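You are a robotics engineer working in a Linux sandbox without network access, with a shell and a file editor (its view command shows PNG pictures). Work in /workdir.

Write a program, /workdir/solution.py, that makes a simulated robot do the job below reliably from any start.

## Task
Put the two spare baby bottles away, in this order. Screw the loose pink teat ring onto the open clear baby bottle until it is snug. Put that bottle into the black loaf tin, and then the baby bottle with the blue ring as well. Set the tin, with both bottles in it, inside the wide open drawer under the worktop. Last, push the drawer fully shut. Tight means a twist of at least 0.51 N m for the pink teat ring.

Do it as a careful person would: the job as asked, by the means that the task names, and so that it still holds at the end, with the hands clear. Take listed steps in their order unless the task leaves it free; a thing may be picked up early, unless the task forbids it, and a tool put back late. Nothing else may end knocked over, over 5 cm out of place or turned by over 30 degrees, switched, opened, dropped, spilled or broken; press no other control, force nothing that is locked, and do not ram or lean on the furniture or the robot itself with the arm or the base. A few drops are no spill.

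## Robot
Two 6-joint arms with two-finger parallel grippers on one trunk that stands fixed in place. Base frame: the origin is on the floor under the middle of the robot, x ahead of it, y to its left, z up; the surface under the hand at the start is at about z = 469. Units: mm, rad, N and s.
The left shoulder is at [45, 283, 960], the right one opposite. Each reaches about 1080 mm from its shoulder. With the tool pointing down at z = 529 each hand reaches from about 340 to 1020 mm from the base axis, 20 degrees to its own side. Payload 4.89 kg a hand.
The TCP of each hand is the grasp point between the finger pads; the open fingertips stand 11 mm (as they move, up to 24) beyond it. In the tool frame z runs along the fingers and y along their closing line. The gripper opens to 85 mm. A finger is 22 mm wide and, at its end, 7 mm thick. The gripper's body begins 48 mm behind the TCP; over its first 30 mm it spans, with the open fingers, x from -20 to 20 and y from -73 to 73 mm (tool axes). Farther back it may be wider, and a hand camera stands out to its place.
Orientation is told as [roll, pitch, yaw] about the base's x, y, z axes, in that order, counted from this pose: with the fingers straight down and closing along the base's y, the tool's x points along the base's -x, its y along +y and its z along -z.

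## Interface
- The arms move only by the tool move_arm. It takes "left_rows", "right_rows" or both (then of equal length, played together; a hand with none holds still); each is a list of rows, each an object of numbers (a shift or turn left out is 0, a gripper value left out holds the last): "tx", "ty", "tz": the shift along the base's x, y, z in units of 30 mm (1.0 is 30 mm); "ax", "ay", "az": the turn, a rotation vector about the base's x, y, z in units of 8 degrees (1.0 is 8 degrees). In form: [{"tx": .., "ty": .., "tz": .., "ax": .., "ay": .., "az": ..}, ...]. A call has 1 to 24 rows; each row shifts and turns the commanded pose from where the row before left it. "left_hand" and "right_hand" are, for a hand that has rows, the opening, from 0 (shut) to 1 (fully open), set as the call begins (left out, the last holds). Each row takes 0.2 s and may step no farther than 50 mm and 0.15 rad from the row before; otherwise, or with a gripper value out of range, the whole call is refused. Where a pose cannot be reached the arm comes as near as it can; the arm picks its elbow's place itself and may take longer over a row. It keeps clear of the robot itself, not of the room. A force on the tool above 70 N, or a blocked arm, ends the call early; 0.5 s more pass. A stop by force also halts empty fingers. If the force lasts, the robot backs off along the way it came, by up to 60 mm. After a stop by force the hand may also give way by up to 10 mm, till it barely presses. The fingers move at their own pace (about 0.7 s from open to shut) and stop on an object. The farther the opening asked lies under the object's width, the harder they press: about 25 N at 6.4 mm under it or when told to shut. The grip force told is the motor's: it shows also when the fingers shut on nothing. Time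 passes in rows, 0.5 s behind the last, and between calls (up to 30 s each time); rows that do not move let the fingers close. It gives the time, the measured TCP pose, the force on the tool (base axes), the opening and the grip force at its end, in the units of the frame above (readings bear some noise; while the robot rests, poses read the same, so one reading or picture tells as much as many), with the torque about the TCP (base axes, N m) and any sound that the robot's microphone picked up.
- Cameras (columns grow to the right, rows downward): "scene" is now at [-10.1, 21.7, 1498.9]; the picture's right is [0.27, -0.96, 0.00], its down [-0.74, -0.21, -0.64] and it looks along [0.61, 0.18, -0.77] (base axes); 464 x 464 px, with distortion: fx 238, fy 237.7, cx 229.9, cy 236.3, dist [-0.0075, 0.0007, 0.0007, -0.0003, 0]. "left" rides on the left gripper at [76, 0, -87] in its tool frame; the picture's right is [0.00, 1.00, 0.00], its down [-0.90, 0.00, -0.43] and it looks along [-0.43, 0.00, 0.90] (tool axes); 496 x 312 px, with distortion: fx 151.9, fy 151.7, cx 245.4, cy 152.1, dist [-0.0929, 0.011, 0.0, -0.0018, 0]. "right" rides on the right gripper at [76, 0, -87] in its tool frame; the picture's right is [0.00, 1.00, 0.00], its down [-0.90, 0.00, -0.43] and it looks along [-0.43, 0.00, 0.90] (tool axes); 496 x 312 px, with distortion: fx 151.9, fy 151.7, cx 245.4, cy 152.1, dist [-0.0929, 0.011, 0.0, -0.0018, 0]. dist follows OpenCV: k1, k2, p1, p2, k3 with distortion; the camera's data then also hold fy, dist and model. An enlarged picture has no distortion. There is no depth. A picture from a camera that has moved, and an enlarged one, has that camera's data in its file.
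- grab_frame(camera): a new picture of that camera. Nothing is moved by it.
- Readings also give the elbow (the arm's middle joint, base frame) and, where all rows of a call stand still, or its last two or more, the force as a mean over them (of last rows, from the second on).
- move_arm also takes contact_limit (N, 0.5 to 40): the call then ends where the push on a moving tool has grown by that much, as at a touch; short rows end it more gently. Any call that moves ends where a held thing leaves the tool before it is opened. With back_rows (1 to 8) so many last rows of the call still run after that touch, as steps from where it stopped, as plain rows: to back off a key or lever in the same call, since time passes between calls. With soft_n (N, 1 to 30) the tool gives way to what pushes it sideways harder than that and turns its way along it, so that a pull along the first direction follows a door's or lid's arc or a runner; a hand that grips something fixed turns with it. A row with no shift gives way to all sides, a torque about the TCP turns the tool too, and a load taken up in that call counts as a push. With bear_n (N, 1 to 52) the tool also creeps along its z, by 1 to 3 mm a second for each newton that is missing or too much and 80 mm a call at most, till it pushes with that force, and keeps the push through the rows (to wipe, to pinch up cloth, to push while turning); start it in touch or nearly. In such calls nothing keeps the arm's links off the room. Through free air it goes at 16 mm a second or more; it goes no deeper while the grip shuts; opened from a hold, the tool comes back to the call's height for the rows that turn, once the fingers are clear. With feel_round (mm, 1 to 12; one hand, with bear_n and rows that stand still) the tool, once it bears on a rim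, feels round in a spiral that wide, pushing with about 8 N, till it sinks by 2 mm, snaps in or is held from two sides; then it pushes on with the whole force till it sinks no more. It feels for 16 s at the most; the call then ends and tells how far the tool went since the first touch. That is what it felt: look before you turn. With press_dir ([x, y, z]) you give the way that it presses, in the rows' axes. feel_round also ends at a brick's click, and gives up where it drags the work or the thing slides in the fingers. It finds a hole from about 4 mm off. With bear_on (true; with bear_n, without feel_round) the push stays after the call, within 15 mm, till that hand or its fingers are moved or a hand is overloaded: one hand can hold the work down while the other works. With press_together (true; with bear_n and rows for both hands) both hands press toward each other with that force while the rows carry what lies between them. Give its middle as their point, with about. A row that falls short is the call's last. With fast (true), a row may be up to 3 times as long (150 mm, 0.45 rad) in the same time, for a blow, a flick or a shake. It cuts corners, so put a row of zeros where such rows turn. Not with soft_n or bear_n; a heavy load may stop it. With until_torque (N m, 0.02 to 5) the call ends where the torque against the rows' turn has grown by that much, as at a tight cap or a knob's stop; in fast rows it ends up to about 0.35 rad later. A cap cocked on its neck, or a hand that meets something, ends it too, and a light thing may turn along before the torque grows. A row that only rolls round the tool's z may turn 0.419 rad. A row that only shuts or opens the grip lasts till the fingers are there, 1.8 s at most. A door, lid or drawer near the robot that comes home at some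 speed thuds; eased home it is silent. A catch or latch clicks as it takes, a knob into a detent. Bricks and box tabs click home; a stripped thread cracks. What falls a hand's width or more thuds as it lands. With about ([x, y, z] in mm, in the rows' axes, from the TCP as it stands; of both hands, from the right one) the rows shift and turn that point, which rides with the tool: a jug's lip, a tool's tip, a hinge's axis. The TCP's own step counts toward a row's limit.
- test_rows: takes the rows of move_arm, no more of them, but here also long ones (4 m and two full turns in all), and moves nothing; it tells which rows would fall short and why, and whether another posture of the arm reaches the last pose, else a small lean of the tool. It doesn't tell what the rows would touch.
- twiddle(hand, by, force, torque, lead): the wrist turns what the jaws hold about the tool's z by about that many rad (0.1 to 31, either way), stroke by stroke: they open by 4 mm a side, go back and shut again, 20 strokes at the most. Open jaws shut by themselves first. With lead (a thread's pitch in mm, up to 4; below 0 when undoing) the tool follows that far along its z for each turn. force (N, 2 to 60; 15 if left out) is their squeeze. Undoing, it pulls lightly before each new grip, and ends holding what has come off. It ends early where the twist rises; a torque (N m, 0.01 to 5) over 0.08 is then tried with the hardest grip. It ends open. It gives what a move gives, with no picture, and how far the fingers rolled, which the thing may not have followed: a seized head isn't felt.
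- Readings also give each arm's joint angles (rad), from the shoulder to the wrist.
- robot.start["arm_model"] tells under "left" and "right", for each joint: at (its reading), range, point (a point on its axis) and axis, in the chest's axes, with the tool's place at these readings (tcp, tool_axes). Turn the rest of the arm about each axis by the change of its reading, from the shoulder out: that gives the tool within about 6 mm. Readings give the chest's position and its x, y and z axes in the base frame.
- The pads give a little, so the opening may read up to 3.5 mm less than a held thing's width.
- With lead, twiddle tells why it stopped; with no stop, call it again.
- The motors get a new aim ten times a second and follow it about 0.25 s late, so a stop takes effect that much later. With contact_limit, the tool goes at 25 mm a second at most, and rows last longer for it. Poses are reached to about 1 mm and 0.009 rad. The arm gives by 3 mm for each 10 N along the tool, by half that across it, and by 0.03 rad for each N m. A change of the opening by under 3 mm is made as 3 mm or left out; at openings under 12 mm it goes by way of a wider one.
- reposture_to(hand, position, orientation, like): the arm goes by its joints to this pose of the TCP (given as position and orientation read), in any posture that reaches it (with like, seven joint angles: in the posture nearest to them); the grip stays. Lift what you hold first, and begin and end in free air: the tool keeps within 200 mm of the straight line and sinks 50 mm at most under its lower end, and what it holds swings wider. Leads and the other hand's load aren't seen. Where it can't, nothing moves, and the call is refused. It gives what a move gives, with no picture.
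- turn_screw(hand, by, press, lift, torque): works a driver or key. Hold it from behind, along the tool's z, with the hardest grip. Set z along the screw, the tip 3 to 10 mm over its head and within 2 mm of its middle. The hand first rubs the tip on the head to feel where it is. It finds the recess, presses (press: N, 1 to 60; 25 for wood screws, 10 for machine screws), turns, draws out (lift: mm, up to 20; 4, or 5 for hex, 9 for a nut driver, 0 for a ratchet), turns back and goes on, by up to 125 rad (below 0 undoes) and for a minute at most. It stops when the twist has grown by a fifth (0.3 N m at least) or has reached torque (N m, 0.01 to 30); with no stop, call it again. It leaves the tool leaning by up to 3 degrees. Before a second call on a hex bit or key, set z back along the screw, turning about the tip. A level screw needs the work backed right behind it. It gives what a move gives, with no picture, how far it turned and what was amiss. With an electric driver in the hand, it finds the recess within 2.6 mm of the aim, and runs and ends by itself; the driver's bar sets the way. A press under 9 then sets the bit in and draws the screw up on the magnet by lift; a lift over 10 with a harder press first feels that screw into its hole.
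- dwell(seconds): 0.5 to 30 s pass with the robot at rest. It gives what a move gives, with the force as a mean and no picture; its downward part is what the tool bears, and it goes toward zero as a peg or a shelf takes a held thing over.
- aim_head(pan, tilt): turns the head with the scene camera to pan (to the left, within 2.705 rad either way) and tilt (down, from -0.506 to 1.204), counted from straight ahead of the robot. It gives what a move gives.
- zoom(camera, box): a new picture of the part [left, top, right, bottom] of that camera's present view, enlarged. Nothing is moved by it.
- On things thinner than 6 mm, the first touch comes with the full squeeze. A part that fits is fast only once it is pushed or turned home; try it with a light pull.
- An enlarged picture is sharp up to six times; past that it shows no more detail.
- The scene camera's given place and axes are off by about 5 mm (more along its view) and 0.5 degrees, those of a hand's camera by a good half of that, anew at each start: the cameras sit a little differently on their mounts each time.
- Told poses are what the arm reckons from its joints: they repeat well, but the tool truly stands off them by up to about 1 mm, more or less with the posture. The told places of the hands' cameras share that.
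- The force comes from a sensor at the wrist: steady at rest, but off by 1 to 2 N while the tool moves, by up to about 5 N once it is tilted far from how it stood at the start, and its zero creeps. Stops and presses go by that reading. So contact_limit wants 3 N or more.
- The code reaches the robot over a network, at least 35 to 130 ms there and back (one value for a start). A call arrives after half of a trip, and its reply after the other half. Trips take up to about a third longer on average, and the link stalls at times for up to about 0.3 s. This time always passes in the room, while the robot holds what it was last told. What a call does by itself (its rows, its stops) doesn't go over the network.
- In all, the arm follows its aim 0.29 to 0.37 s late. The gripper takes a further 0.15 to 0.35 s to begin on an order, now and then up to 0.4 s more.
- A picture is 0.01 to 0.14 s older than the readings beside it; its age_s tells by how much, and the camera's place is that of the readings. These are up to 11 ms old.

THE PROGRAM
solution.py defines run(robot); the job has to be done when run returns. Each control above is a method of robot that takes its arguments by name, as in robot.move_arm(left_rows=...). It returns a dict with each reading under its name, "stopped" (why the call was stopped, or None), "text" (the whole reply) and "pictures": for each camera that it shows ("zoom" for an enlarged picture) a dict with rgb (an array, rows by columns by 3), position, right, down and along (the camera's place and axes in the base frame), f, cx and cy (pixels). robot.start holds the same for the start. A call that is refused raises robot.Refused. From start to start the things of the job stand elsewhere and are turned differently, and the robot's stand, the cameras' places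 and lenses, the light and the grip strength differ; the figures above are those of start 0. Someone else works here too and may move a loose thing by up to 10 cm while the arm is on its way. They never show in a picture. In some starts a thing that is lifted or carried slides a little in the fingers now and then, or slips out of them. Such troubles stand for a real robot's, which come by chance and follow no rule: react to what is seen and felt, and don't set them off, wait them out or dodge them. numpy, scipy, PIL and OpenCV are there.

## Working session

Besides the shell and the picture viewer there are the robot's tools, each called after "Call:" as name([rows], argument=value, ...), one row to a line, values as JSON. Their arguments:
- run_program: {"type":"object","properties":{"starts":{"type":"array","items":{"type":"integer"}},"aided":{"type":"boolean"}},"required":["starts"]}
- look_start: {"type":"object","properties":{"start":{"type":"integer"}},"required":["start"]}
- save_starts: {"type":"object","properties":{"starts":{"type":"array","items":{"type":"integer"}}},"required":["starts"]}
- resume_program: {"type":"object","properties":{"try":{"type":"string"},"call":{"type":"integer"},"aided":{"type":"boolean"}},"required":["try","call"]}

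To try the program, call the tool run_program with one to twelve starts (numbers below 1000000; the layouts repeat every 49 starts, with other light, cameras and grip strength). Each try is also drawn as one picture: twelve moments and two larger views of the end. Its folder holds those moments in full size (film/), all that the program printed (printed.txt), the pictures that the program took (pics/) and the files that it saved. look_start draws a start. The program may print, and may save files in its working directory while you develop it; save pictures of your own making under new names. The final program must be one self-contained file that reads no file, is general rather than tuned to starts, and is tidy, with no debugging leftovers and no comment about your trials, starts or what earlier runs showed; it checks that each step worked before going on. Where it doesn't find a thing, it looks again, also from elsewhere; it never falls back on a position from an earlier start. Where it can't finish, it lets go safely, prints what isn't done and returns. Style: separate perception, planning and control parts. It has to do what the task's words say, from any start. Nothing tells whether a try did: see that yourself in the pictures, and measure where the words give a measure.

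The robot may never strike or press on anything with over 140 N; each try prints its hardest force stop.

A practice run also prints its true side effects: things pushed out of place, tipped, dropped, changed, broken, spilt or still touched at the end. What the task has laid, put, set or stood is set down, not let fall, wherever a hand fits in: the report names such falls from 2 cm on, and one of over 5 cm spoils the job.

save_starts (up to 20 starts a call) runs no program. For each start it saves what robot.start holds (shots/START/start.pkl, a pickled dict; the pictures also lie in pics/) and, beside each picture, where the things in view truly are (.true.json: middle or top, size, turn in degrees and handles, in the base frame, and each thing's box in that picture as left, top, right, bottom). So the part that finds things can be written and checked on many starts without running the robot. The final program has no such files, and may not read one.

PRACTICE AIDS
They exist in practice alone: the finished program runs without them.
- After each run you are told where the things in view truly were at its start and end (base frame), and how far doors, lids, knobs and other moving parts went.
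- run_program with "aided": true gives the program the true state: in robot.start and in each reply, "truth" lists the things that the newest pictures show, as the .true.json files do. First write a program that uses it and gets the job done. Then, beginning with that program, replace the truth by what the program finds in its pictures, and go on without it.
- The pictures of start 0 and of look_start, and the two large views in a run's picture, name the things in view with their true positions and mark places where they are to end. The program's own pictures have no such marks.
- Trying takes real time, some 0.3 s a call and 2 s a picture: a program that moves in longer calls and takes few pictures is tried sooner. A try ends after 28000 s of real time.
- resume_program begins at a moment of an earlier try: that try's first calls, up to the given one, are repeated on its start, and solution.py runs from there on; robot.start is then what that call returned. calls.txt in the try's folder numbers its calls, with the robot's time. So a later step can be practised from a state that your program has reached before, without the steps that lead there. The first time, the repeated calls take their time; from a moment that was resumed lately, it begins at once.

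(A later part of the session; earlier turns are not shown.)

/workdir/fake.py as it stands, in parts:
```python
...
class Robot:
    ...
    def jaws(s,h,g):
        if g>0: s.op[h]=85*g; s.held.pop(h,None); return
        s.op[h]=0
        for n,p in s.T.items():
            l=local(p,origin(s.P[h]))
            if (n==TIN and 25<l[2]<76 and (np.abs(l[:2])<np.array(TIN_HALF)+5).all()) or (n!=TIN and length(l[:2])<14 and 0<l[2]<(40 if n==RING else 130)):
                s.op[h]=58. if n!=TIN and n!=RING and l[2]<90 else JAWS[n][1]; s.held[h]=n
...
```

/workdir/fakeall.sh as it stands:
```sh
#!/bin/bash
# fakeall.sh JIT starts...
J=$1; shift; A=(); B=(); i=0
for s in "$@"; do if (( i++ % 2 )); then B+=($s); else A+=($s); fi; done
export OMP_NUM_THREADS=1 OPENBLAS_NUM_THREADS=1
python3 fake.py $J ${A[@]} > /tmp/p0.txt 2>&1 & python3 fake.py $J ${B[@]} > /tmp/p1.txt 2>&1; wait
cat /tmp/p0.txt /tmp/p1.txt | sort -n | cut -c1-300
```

```bash
cd /workdir && sed -i 's/25<l\[2\]<76/25<l[2]<85/' fake.py && (MM=14 HM=hm71.pkl timeout 500 ./fakeall.sh 0 22 36) ; cat src/f_job.py
```

```text
22 16s T370 c141 Ll Lr ob:rp35r35 ob:rp25r35 pr:lp90r14 lt:lp39r10 pb:lp45r35 bb:rp30r35 lt:lp77r20 | Done
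36 43s T599 c232 Ll Lr ob:rp35r31 ob:rp25r35 pr:lp90r14 bb:lp45r35 pb:lp75r35 lt:lp46r9 Ll Lr lt:lp46r9 Ll Lr lt:lp46r9 Ll Lr lt:lp46r9 Ll Lr lt:lp46r9 Ll Lr lt:lp46r9 Ll Lr lt:lp46r9 Ll Lr lt:lp46r9 Ll Lr lt:lp46r9 Ll Lr lt:lp46r9 | Setback: the fingers closed to 0 mm, not on the loaf tin / Setback
# ======================================================================================
# The job
# ======================================================================================

STEPS = ("screw the pink ring on", "put the pink bottle into the tin", "put the blue bottle into the tin",
         "set the tin in the drawer", "push the drawer shut")
TIGHTENING_TORQUE = 1.3 * SNUG_TORQUE
THREAD_LEAD = 3.5
LEAST_THREAD_TURN = 2.5        # a ring that binds sooner sits askew
MOST_MOVES, MOST_SETBACKS = 32, 14

# Rounds of looks at the worktop: for the left and the right hand, how far from the things' middle, and the dip.
SURVEY_ROUNDS = (((220, 60), (-220, 60)), ((0, 45), (-520, 55)), ((480, 50), (40, 42)))


class Job:
    """Takes whichever step is due, judging by what is seen, until all is done."""

    def __init__(self, robot):
        self.body = Body(robot)
        self.eyes = Eyes(self.body)
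        self.handler = Handler(self.body, self.eyes)
        self.scene, self.planner = self.eyes.scene, self.handler.planner
        self.ring_on = self.ring_tight = self.drawer_used = self.drawer_shut = False
        self.ring_turned = 0.0

    def steps_left(self):
        scene = self.scene
        steps = ((self.ring_tight, self.screw_ring), (scene.in_tin(PINK), lambda: self.put_in_tin(PINK)),
                 (scene.in_tin(BLUE), lambda: self.put_in_tin(BLUE)), (scene.in_drawer(TIN), self.put_tin_away),
                 (self.drawer_shut, self.push_drawer))
        return [(words, action) for words, (done, action) in zip(STEPS, steps) if not done]

    def run(self):
        """Work until all is done or there have been too many setbacks; returns the steps that are left."""
        setbacks = 0
        for _ in range(MOST_MOVES):
            if not self.steps_left() or setbacks >= MOST_SETBACKS:
                break
            try:
                self.handler.free_hands()
                if self.scene.pushed == 0:
                    self.look_round()
                self.steps_left()[0][1]()
            except Setback as setback:
                setbacks += setback.weight
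                print(f"Setback: {setback}")
                if setbacks % 3 == 0:
                    self.scene.doubted.update(self.scene.things)
        try:
            self.handler.free_hands()
        except Setback as setback:
            print(f"The hands are not drawn in: {setback}")
        return [words for words, _ in self.steps_left()]

    # ---- finding the things

    def missing(self):
        needed = [TIN, BLUE] + ([PINK] if self.ring_on else [RING, OPEN])
        return [name for name in needed if name not in self.scene.things]

    def look_round(self):
        """Bring the scene up to date."""
        while self.scene.doubted:
            self.scene.things.pop(self.scene.doubted.pop(), None)
        self.eyes.watch()
        if self.missing():
            self.survey(self.missing())

    def survey(self, wanted):
        """Look for things and map what stands round them: with the head, then with the hands from more and more places."""
        eyes, scene = self.eyes, self.scene
        whole, enlarged = eyes.overview()
        close, distant, middle = [enlarged], eyes.cameras.first + [whole], eyes.middle()
        for looks in SURVEY_ROUNDS:
            for hand, (aside, dip) in zip(HANDS, looks):
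                close += self.view_of(hand, vec(400.0, middle + aside, WORKTOP_Z), dip)
                if self.drawer_used:
                    close += self.view_of(hand, vec(-40.0, 0.0, DRAWER_FLOOR_Z), 75)
            eyes.search(wanted, close, self.drawer_used)
            if not self.missing():
                break
        scene.clutter = map_clutter(close, distant, scene)
        if lost := self.missing():
            if not self.ring_tight and (RING in lost or PINK in lost):
                self.ring_on = not self.ring_on
                scene.doubted.update((OPEN, RING, PINK))
            raise Lost("not found: " + ", ".join(lost))

    def view_of(self, hand, place, dip):
        """A list with the hand's picture of a place in the room frame, empty if it cannot be had."""
        target = placed(self.scene.room, place[None])[0]
        if not self.handler.look_at(hand, target, 420.0 + 0.4 * (WORKTOP_Z - place[2]), math.radians(dip)):
            return []
        picture = self.eyes.cameras.whole(hand)
        self.handler.rest(hand)
        return [picture]

    # ---- the ring

    def screw_ring(self):
        """Do what screwing needs next: make room, or hold the bottle and turn the ring on."""
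        planner, handler, things = self.planner, self.handler, self.scene.things
        bottle = planner.bottle()
        options = planner.choose_screwing(with_ring=bottle == OPEN)
        if not options:
            options = planner.choose_screwing(with_ring=False)
            if not (options and handler.bring(RING, lambda: planner.free_spots(RING, [options[0].screwer]))):
                raise Setback("there is no place to screw the ring on")
        elif length(options[0].spot - origin(things[bottle])) > 1:
            spots = frame(np.array([option.spot for option in options])), 0.5 * np.arange(len(options))
            if not (handler.bring(bottle, lambda: spots) or handler.bring(bottle, lambda: planner.free_spots(bottle, HANDS))):
                raise Setback(f"no hand can move the {bottle}")
        else:
            plan = options[0]
            handler.take(plan.holder, bottle, plan.hold, lambda: planner.holding_space(plan.holder), JAWS[OPEN])
            neck = self.pinpoint(plan.screwer, bottle)
            if bottle == OPEN:
                neck = self.seat_ring(plan.screwer, neck)
            self.tighten(plan.screwer, neck)

    def pinpoint(self, hand, name):
        """A bottle's foot, seen from above with the wrist turned three ways."""
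        sweep = self.planner.sweep(hand, origin(self.scene.things[name]), NECK_LOOK_Z + (name == PINK) * 40)
        way = self.planner.taking_space(hand, name).approaches(sweep[:1], standoff=0.0)[0][0]
        self.handler.travel(hand, way[:1], FULL_OPENING)
        pictures = []
        for poses, pace in ((way[1:4], CAREFUL), (sweep[1:3], ROLLING), (sweep[3:], ROLLING)):
            self.body.follow(hand, poses, pace)
            self.body.settle(hand, poses[-1])
            pictures.append(self.eyes.sight(name, hand))
        return self.eyes.pinpoint(name, pictures)

    def over_neck(self, hand, neck, ring_z):
        """The upright tool pose that has the ring's foot so far above the bottle's foot."""
        return tool_frame(neck + (ring_z + RING_GRIP_Z) * UP, yaw_of(self.body.pose(hand)) + math.pi, math.pi / 2)

    def seat_ring(self, hand, neck):
        """Fetch the ring, let it down over the neck and open the fingers; returns where the neck was felt to be."""
        body, handler, planner, scene = self.body, self.handler, self.planner, self.scene
        grips, room = planner.ring_grips(hand)
        if room[0] < LEAST_ROOM:
            raise Setback("the ring cannot be reached beside the bottle")
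        handler.take(hand, RING, grips[0], lambda: planner.taking_space(hand, RING))
        handler.carry(hand, lambda: (frame(neck + (BOTTLE_HEIGHT + LIFT) * UP)[None], np.zeros(1)))
        offset = self.eyes.ring_offset(hand)
        above = self.over_neck(hand, neck - offset, BOTTLE_HEIGHT + 7)
        handler.move_load(hand, above, CAREFUL)
        body.settle(hand, above)
        seated_z = neck[2] + RING_SEATED_Z + RING_GRIP_Z
        if not handler.move_load(hand, shifted(above, -24 * UP), CREEP, contact_limit=TOUCH_N):
            raise Setback("the ring met no bottle")
        if body.pose(hand)[2, 3] > seated_z + 2.5:
            felt = body.stay(hand, 2, bear_n=8.0, feel_round=6.0)["stopped"] or ""
            if body.pose(hand)[2, 3] > seated_z + 2.5 and "two sides" not in felt:
                handler.move_load(hand, shifted(body.pose(hand), 25 * UP), CAREFUL)
                raise Setback("the ring does not drop over the neck")
            neck = neck + (origin(body.pose(hand)) - origin(above)) * [1, 1, 0]
        handler.open_up(hand)
        del scene.things[RING], scene.things[OPEN]
        scene.things[PINK], scene.held = frame(neck), dict.fromkeys(scene.held, PINK)
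        self.ring_on, self.ring_turned = True, 0.0
        return neck

    def tighten(self, hand, neck):
        """Turn the seated ring until the wrist measures more twist than snug needs; take it off if it does not run true."""
        body, scene = self.body, self.scene
        grip = self.over_neck(hand, neck, RING_SEATED_Z)
        body.follow(hand, grip, CAREFUL)
        body.settle(hand, grip)
        for _ in range(2):
            reply = body.call("twiddle", hand=hand, by=7.0, force=30.0, torque=TIGHTENING_TORQUE, lead=THREAD_LEAD)
            self.ring_turned += reply["fingers rolled"]
            if "rose to the torque" in reply["text"]:
                self.ring_tight = self.ring_turned > LEAST_THREAD_TURN
                break
        if not self.ring_tight:
            self.take_ring_off(hand, neck)
            raise Setback("the ring did not run tight on the thread")
        scene.held[hand] = PINK
        self.handler.let_go(hand)

    def take_ring_off(self, hand, neck):
        body, scene = self.body, self.scene
        body.call("twiddle", hand=hand, by=-min(self.ring_turned, 5.0) - 2.0, force=30.0, lead=-THREAD_LEAD)
        if self.handler.grips(hand, JAWS[RING][1]):
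            del scene.things[PINK]
            scene.things.update({OPEN: frame(neck), RING: frame(origin(body.pose(hand)) - RING_GRIP_Z * UP)})
            scene.held, self.ring_on = {**dict.fromkeys(scene.held, OPEN), hand: RING}, False
            self.handler.move_load(hand, self.over_neck(hand, neck, BOTTLE_HEIGHT + LIFT), CAREFUL)

    # ---- the tin

    def put_in_tin(self, name):
        """Do what filling needs next: draw the tin near, or stand the bottle in it."""
        planner, handler = self.planner, self.handler
        if not self.scene.contents(TIN) and planner.loading_room(self.scene.things[TIN][None])[0] < 20:
            if not (handler.bring(TIN, planner.tin_stations) or self.make_way()):
                raise Setback("no hand can draw the tin near")
        elif not (handler.bring(name, lambda: planner.slots(name)) or handler.bring(name, lambda: planner.free_spots(name, HANDS))):
            raise Setback(f"no hand can bring the {name} to the tin")

    def make_way(self):
        """Move a bottle out of the lane along which the tin could be drawn near; returns whether one was moved."""
        lane, things = self.planner.tin_lane(), self.scene.things
        return lane is not None and any(self.handler.bring(name, lambda: self.planner.free_spots(name, HANDS, lane))
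                                        for name in (BLUE, PINK) if gap_to(name, things[name][None], lane)[0] < 20)

    def put_tin_away(self):
        self.drawer_used = True
        if not (self.handler.bring(TIN, self.planner.drawer_places) or self.handler.bring(TIN, self.planner.tin_stations)):
            raise Setback("no hand can lift the tin")

    # ---- the drawer

    def push_drawer(self):
        """Push the drawer in as far as one stroke goes; the last stroke eases it home."""
        body, scene, inward = self.body, self.scene, self.scene.room[:3, 0]
        if (push := self.planner.choose_push()) is None:
            raise Setback("no hand can push the drawer")
        hand, way = push.hand, self.planner.way_to_push(push.touch)
        self.handler.travel(hand, way[:1], 0.0)
        body.follow(hand, way[1:-1], LOADED)
        before, last = scene.pushed, scene.pushed + push.stroke > DRAWER_TRAVEL - 1
        try:
            body.follow(hand, shifted(push.touch, max(push.stroke - 20 * last, 0) * inward), CAREFUL)
            if last:
                self.drawer_shut = self.ease_home(hand, shifted(push.touch, (DRAWER_TRAVEL - before) * inward))
        finally:
            scene.pushed = min(max(before, before + (origin(body.pose(hand)) - origin(push.touch)) @ inward), DRAWER_TRAVEL)
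        body.follow(hand, self.planner.way_to_push(body.pose(hand))[-2::-1], LOADED)
        if last and not self.drawer_shut:
            raise Setback("the drawer has not come home")

    def ease_home(self, hand, home):
        """Push on until the drawer stops, and harder if its catch has not clicked; returns whether it is shut."""
        body, inward, clicks = self.body, self.scene.room[:3, 0], self.body.clicks
        for limit in (20.0, 40.0):
            stopped = body.follow(hand, shifted(home, 20 * inward), CREEP, contact_limit=limit)
            if body.clicks > clicks:
                break
        return stopped and (origin(home) - origin(body.pose(hand))) @ inward < 15


def run(robot):
    try:
        left = Job(robot).run()
    except Setback as setback:
        print(f"Setback: {setback}")
        left = STEPS
    print("Not done: " + "; ".join(left) if left else "Done.")
```

```bash
cd /workdir && cat src/e_ctrl.py src/a_model.py
```

```text
# ======================================================================================
# Control
# ======================================================================================

ROW_SHIFT, ROW_TURN, MOST_ROWS = 30.0, math.radians(8.0), 24
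TOOL_AT_ZERO = np.diag([-1.0, 1.0, -1.0])

# Paces: the most that one row may shift and turn.
QUICK, LOADED, CAREFUL, FEELING, CREEP = (44.0, 0.14), (26.0, 0.08), (12.0, 0.06), (4.5, 0.04), (1.5, 0.02)
ROLLING = (5.0, 0.36)
TOUCH_N, BUMP_N = 4.0, 18.0


def touch_limit(name):
    """The rise in force which tells that a thing has been set down."""
    return TOUCH_N + (WEIGHT_OF_TIN if name == TIN else 0.0)


def row_batches(poses, pace):
    """Lists of rows, one for each call, that pass along the poses and ease in and out."""
    effort = np.maximum(length(np.diff(origin(poses), axis=0)) / pace[0], length(turn_between(poses[:-1], poses[1:])) / pace[1])
    done = np.r_[0.0, np.cumsum(effort + 1e-6)]
    calls = math.ceil(done[-1] / (MOST_ROWS - 3))
    count = math.ceil(done[-1] / calls) + 2
    share = np.minimum(np.minimum(np.arange(1, count + 1), np.arange(count, 0, -1)), 3.0)
    marks = np.minimum(np.r_[0.0, np.cumsum(np.tile(share, calls))] * done[-1] / (share.sum() * calls), done[-1])
    shifts = np.diff([np.interp(marks, done, axis) for axis in origin(poses).T]).T
    rotations = Slerp(done, Rotation.from_matrix(poses[:, :3, :3]))(marks)
    steps = np.c_[shifts / ROW_SHIFT, (rotations[1:] * rotations[:-1].inv()).as_rotvec() / ROW_TURN]
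    rows = [dict(zip(("tx", "ty", "tz", "ax", "ay", "az"), step)) for step in steps.tolist()]
    return [rows[start:start + count] for start in range(0, len(rows), count)]


class Body:
    """The robot's newest readings, and its plain moves."""

    def __init__(self, robot):
        self.robot, self.reading = robot, robot.start
        self.clicks = 0
        chest = np.array(robot.start["chest position"])
        self.arms = {hand: Arm(robot.start["arm_model"][hand], chest) for hand in HANDS}

    def call(self, control, **arguments):
        try:
            reply = getattr(self.robot, control)(**arguments)
        except self.robot.Refused as refusal:
            raise Setback(f"{control} was refused: {refusal}") from refusal
        if "left_position" in reply:
            self.reading = reply
        self.clicks += "click" in reply["text"]
        return reply

    def pose(self, hand):
        pose = frame(np.array(self.reading[f"{hand}_position"]))
        pose[:3, :3] = Rotation.from_euler("xyz", self.reading[f"{hand}_orientation"]).as_matrix() @ TOOL_AT_ZERO
        return pose

    def joints(self, hand):
        return np.array(self.reading[f"{hand}_joint angles"])[REAL_JOINTS]

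    def opening(self, hand):
        return self.reading[f"{hand}_opening"]

    def spheres(self, hand):
        return np.column_stack(self.arms[hand].spheres(self.joints(hand), self.opening(hand)))

    def force(self, hand):
        return np.array(self.reading[f"{hand}_wrist_force"])

    def play(self, hand, rows, opening=None, **options):
        if opening is not None:
            options[f"{hand}_hand"] = min(opening / FULL_OPENING, 1.0)
        return self.call("move_arm", **{f"{hand}_rows": rows}, **options)

    def stay(self, hand, rows=1, **options):
        return self.play(hand, [{"tx": 0.0}] * rows, **options)

    def follow(self, hand, poses, pace=QUICK, **options):
        """Move the tool through the poses; returns whether a touch that was asked for ended it."""
        poses = np.concatenate([self.pose(hand)[None], np.reshape(poses, (-1, 4, 4))])
        for rows in row_batches(poses, pace):
            stopped = self.play(hand, rows + [{"tx": 0.0}], **options)["stopped"]
            if stopped and "contact_limit" in options and "as much as was asked" in stopped:
                return True
            if stopped:
                raise Setback(stopped)
        if length(origin(self.pose(hand)) - origin(poses[-1])) > 15:
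            raise Setback(f"the {hand} hand did not get where it was sent")
        return False

    def settle(self, hand, pose):
        """Take out what is left between the tool and a pose that it has nearly reached."""
        self.stay(hand, 2)
        now = self.pose(hand)
        if length(origin(now) - origin(pose)) > 0.4 or length(turn_between(now, pose)) > 0.006:
            self.follow(hand, pose, CAREFUL)

    def feel(self, hand, shift, pace=CREEP, limit=TOUCH_N):
        """Shift the tool until it touches something; returns whether it did."""
        return self.follow(hand, shifted(self.pose(hand), shift), pace, contact_limit=limit)


class Handler:
    """Looks for things, takes them, carries them and sets them down, checking each step."""

    def __init__(self, body, eyes):
        self.body, self.eyes, self.scene = body, eyes, eyes.scene
        self.planner = Planner(self.scene, body)
        self.holds = {}        # for a hand that has lifted something, the tool's pose in that thing's frame

    # ---- empty hands

    def travel(self, hand, goals, opening=None):
        """Bring an empty hand to the first of the goals that it has a way to."""
        self.withdraw(hand)
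        for goal in goals:
            if (way := self.planner.free_way(hand, goal)) is not None:
                self.body.follow(hand, way, opening=opening)
                return
        raise Setback(f"the {hand} arm has no clear way")

    def withdraw(self, hand):
        """Back out and rise above everything on the worktop."""
        if self.body.pose(hand)[2, 3] < HOVER_Z - 20:
            way = self.planner.way_up(hand)
            self.body.follow(hand, way[:2], CAREFUL)
            self.body.follow(hand, way[2:])

    def rest(self, hand):
        poses = self.planner.rest_poses(hand)
        if not any(length(origin(pose) - origin(self.body.pose(hand))) < 10 for pose in poses):
            self.travel(hand, poses, FULL_OPENING)

    def look_at(self, hand, target, distance=420.0, dip=math.radians(60.0)):
        """Bring a hand's camera to face the target; returns whether that could be done."""
        poses = self.planner.look_poses(hand, target, distance, dip)
        if poses:
            self.travel(hand, poses, FULL_OPENING)
        return bool(poses)

    # ---- taking

    def take(self, hand, name, grip, space_now, jaws=None):
        """Close in on a thing, looking again on the way since it may have been moved, and grip it."""
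        body, things = self.body, self.scene.things
        wide, width = jaws or JAWS[name]
        way = space_now().approaches(grip[None])[0][0]
        self.travel(hand, way[:1], wide)
        for start, end, look, leeway in ((1, 4, self.eyes.inspect, 35), (4, 5, self.eyes.inspect, 35), (5, 6, self.eyes.glimpse, 1)):
            expected = things[name]
            look(name, hand)
            way = things[name] @ np.linalg.inv(expected) @ way
            if length(origin(things[name]) - origin(expected)) > leeway or space_now().along(way[None, start:])[0] < -4:
                raise Setback(f"the {name} is not where it was")
            if start == 1:
                body.follow(hand, way[start:end], LOADED)
            elif body.follow(hand, way[start:end], CAREFUL, contact_limit=BUMP_N):
                self.scene.doubted.add(name)
                raise Setback(f"the hand met something on its way to the {name}")
        body.settle(hand, way[-1])
        body.stay(hand, opening=0.0)
        body.stay(hand, 2)
        if not self.grips(hand, width):
            self.scene.doubted.add(name)
            raise Setback(f"the fingers closed to {body.opening(hand):.0f} mm, not on the {name}")
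        self.scene.held[hand] = name
        if name != TIN:
            things[name] = shifted(things[name], (origin(body.pose(hand)) - origin(way[-1])) * [1, 1, 0])

    def grips(self, hand, width):
        return abs(self.body.opening(hand) - width) < 6.0

    # ---- carrying

    def bring(self, name, places):
        """Move a thing to the best of the places that places() gives; returns False if no hand can."""
        try:
            if (choice := self.planner.choose_grip(name, places)) is None:
                return False
            hand, grip = choice
            self.take(hand, name, grip, lambda: self.planner.taking_space(hand, name))
            self.set_down(hand, self.carry(hand, places))
            self.let_go(hand)
            return True
        finally:
            self.planner.slack = 0.0

    def move_load(self, hand, poses, pace, **options):
        """Follow poses with a thing in the hand, and keep the scene up to date."""
        scene, name = self.scene, self.scene.held[hand]
        hold = self.holds.setdefault(hand, np.linalg.inv(scene.things[name]) @ self.body.pose(hand))
        try:
            return self.body.follow(hand, poses, pace, **options)
        finally:
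            scene.move(name, self.body.pose(hand) @ np.linalg.inv(hold))
            if not self.grips(hand, JAWS[name][1]):
                del self.holds[hand], scene.held[hand]
                for part in scene.with_contents(name):
                    del scene.things[part]
                raise Setback(f"the {name} slipped out of the fingers")

    def carry(self, hand, places):
        """Carry the gripped thing to above one of the places, and return that place."""
        name = self.scene.held[hand]
        self.eyes.watch()
        for _ in range(3):
            goals, costs = places()
            plan = self.planner.carry(hand, name, self.body.pose(hand), goals, costs) if len(goals) else None
            if plan is None:
                break
            goal, way = plan
            self.move_load(hand, way[:1], CAREFUL)
            self.move_load(hand, way[1:], LOADED)
            if name == TIN or not self.scene.over_tin(goal):
                return goal
            expected = self.scene.things[TIN]
            self.eyes.inspect(TIN, hand)
            shift = origin(self.scene.things[TIN] @ np.linalg.inv(expected) @ goal) - origin(goal)
            if length(shift) < 20:
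                self.move_load(hand, shifted(self.body.pose(hand), shift), CAREFUL)
                return shifted(goal, shift)
        raise Setback(f"there is no way to carry the {name}")

    def set_down(self, hand, goal):
        """Lower the thing in the hand until it stands."""
        name = self.scene.held[hand]

        def height():
            return self.scene.things[name][2, 3] - goal[2, 3]

        def lower(to, pace, **options):
            return height() > to and self.move_load(hand, shifted(self.body.pose(hand), (to - height()) * UP), pace, **options)

        limit = touch_limit(name)
        lower(LIFT_OVER_TIN - 10 if name != TIN else 60.0, LOADED)
        if not (lower(8.0, FEELING, contact_limit=limit) or lower(-14.0, CREEP, contact_limit=limit)):
            raise Setback(f"the {name} met nothing to stand on")
        if height() > (50 if name == TIN else 22):
            self.move_load(hand, shifted(self.body.pose(hand), 30 * UP), CAREFUL)
            raise Setback(f"the {name} met something on its way down")
        pose = self.scene.things[name]
        self.scene.move(name, frame(origin(pose) - height() * UP, yaw_of(pose)))
        del self.holds[hand]

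    def open_up(self, hand):
        """Open the fingers far enough to leave what they grip."""
        self.scene.held.pop(hand, None)
        self.holds.pop(hand, None)
        if self.body.reading[f"{hand}_finger_force"] > 5 and self.body.opening(hand) > 3:
            self.body.stay(hand, opening=max(self.body.opening(hand) + 23, JAWS[TIN][0]))
            self.body.stay(hand, 2)

    def let_go(self, hand):
        """Open the hand, draw it back and see that the thing stands where it was left."""
        name = self.scene.held[hand]
        self.open_up(hand)
        way = self.planner.way_up(hand)
        self.body.follow(hand, way[:2], CAREFUL)
        try:
            self.eyes.inspect(name, hand)
        finally:
            self.body.follow(hand, way[2:])

    def put_aside(self, hand):
        """Set a lifted thing down at a free place, or failing that right where it is."""
        name = self.scene.held[hand]
        try:
            self.set_down(hand, self.carry(hand, lambda: self.planner.spare_places(name, hand)))
        except Setback:
            if hand in self.holds:
                self.scene.doubted.update(self.scene.with_contents(name))
                self.move_load(hand, shifted(self.body.pose(hand), (DRAWER_FLOOR_Z - 20 - self.scene.things[name][2, 3]) * UP),
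                               FEELING, contact_limit=touch_limit(name))

    def free_hands(self):
        """Set down whatever is carried, open both hands and draw them in."""
        for hand in list(self.holds):
            self.put_aside(hand)
        for hand in sorted(HANDS, key=lambda hand: -self.body.pose(hand)[2, 3]):
            self.open_up(hand)
            self.rest(hand)


"""Put two baby bottles away: screw the pink ring on, stand both bottles in the loaf tin,
set the tin in the open drawer and push the drawer shut.

Parts: known sizes, geometry, kinematics, perception, planning, control, the job.
Units are mm, rad, N and s; poses are 4 x 4 matrices in the base frame, often in batches.
"""
import copy
import functools
import math
from dataclasses import dataclass, field, replace

import cv2
import numpy as np
from scipy.spatial.transform import Rotation, Slerp

# ======================================================================================
# Known sizes
# ======================================================================================

# The fitted kitchen, in the room frame: the origin lies under the middle of the open
# drawer, u points into the cupboards and v to the left. Where it stands is found by sight.
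WORKTOP_Z = 910.0
WORKTOP_EDGE_U, WORKTOP_MIDDLE_U = 146.0, 443.0
WALL_U, UPSTAND_Z = 740.0, 1014.0
FRONTS_U = 161.0
WALL_CUPBOARD_U, WALL_CUPBOARD_Z = 390.0, 1350.0
UPPER_HANDLE_U, UPPER_HANDLE_Z, UPPER_HANDLE_HALF = 124.0, 791.0, 262.0
DRAWER_FLOOR_Z = 469.0
DRAWER_TOP_Z, DRAWER_SIDE_Z = 710.0, 607.0
DRAWER_HALF = 457.0
DRAWER_BACK_U = 210.0
PANEL_OUT_U, PANEL_IN_U, PANEL_HALF = -259.0, -241.0, 497.0
HANDLE_U, HANDLE_Z, HANDLE_HALF = -296.0, 568.0, 250.0
DRAWER_TRAVEL = FRONTS_U - PANEL_OUT_U

# The things. Heights count from a thing's foot.
BOTTLE_RADIUS, BOTTLE_HEIGHT, NECK_RADIUS = 29.5, 112.0, 22.5
BAND_RADIUS, BAND_HEIGHT, RING_HEIGHT = 26.0, 15.0, 51.0
RING_TIGHT_Z = 101.5           # foot of a ring that is screwed home
RING_SEATED_Z = 104.0          # foot of a ring that has dropped over the neck
TIN_HALF, TIN_FOOT_HALF, TIN_HEIGHT = (125.0, 65.0), (108.0, 48.0), 70.0
TIN_FLOOR_Z = 4.0
TIN_SLOT = 62.0                # the bottles stand this far from the tin's middle
WEIGHT_OF_TIN = 4.5

SNUG_TORQUE = 0.51

OPEN, RING, PINK, BLUE, TIN = "open bottle", "pink ring", "pink bottle", "blue bottle", "loaf tin"
HANDS = ("left", "right")


class Setback(Exception):
    """A step did not go as planned; it may be tried again after a new look."""
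    weight = 1


class Lost(Setback):
    """A thing was not found from anywhere."""
    weight = 4


# ======================================================================================
# Geometry
# ======================================================================================

UP = np.array([0.0, 0.0, 1.0])


def vec(x, y, z):
    return np.stack(np.broadcast_arrays(x, y, z), -1).astype(float)


def length(v):
    return np.sqrt(dot(v, v))


def unit(v):
    return v / np.maximum(length(v), 1e-9)[..., None]


def dot(a, b):
    return np.einsum("...i,...i->...", a, b)


def wrap(angle):
    return (angle + math.pi) % (2 * math.pi) - math.pi


def combinations(*axes):
    """Every combination of the given values, as one flat array for each axis."""
    return [a.ravel() for a in np.meshgrid(*axes, indexing="ij")]


def from_axes(position, x, z):
    position, x, z = np.broadcast_arrays(position, x, z)
    pose = np.zeros(position.shape[:-1] + (4, 4))
    pose[..., :3, :] = np.stack([x, np.cross(z, x), z, position], -1)
    pose[..., 3, 3] = 1.0
    return pose


def frame(position, yaw=0.0):
    """An upright frame."""
    return from_axes(position, vec(np.cos(yaw), np.sin(yaw), 0.0), UP)


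def tool_frame(position, heading, pitch, side=1):
    """A tool pose with a level closing line; side 1 has the camera below, -1 above."""
    ahead = vec(np.cos(heading), np.sin(heading), 0.0)
    cos, sin = np.cos(pitch)[..., None], np.sin(pitch)[..., None]
    x = -(sin * ahead + cos * UP) * np.asarray(side)[..., None]
    return from_axes(position, x, cos * ahead - sin * UP)


def origin(pose):
    return pose[..., :3, 3]


def yaw_of(pose):
    return np.arctan2(pose[..., 1, 0], pose[..., 0, 0])


def shifted(pose, shift):
    return frame(shift) @ pose


def backed(pose, distance):
    """The tool drawn back along its fingers."""
    return shifted(pose, -np.asarray(distance)[..., None] * pose[..., :3, 2])


def turned(pose, point, angle):
    """The pose turned about the vertical through a point."""
    return frame(point, angle) @ frame(-np.asarray(point)) @ pose


def placed(pose, points):
    """Points (..., K, 3) given in the pose's axes, in the outer frame."""
    return points @ np.swapaxes(pose[..., :3, :3], -1, -2) + origin(pose)[..., None, :]


def local(pose, points):
    """Points of the outer frame, in the axes of one pose."""
    return (points - origin(pose)) @ pose[:3, :3]


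def turn_between(a, b):
    return Rotation.from_matrix(b[..., :3, :3] @ np.swapaxes(a[..., :3, :3], -1, -2)).as_rotvec()


def straight(a, b, count):
    """Evenly spaced poses from a to b, both included."""
    share = np.linspace(0.0, 1.0, count)[:, None]
    poses = frame(origin(a) + share * (origin(b) - origin(a)))
    poses[:, :3, :3] = Rotation.from_rotvec(share * turn_between(a, b)).as_matrix() @ a[:3, :3]
    return poses
```

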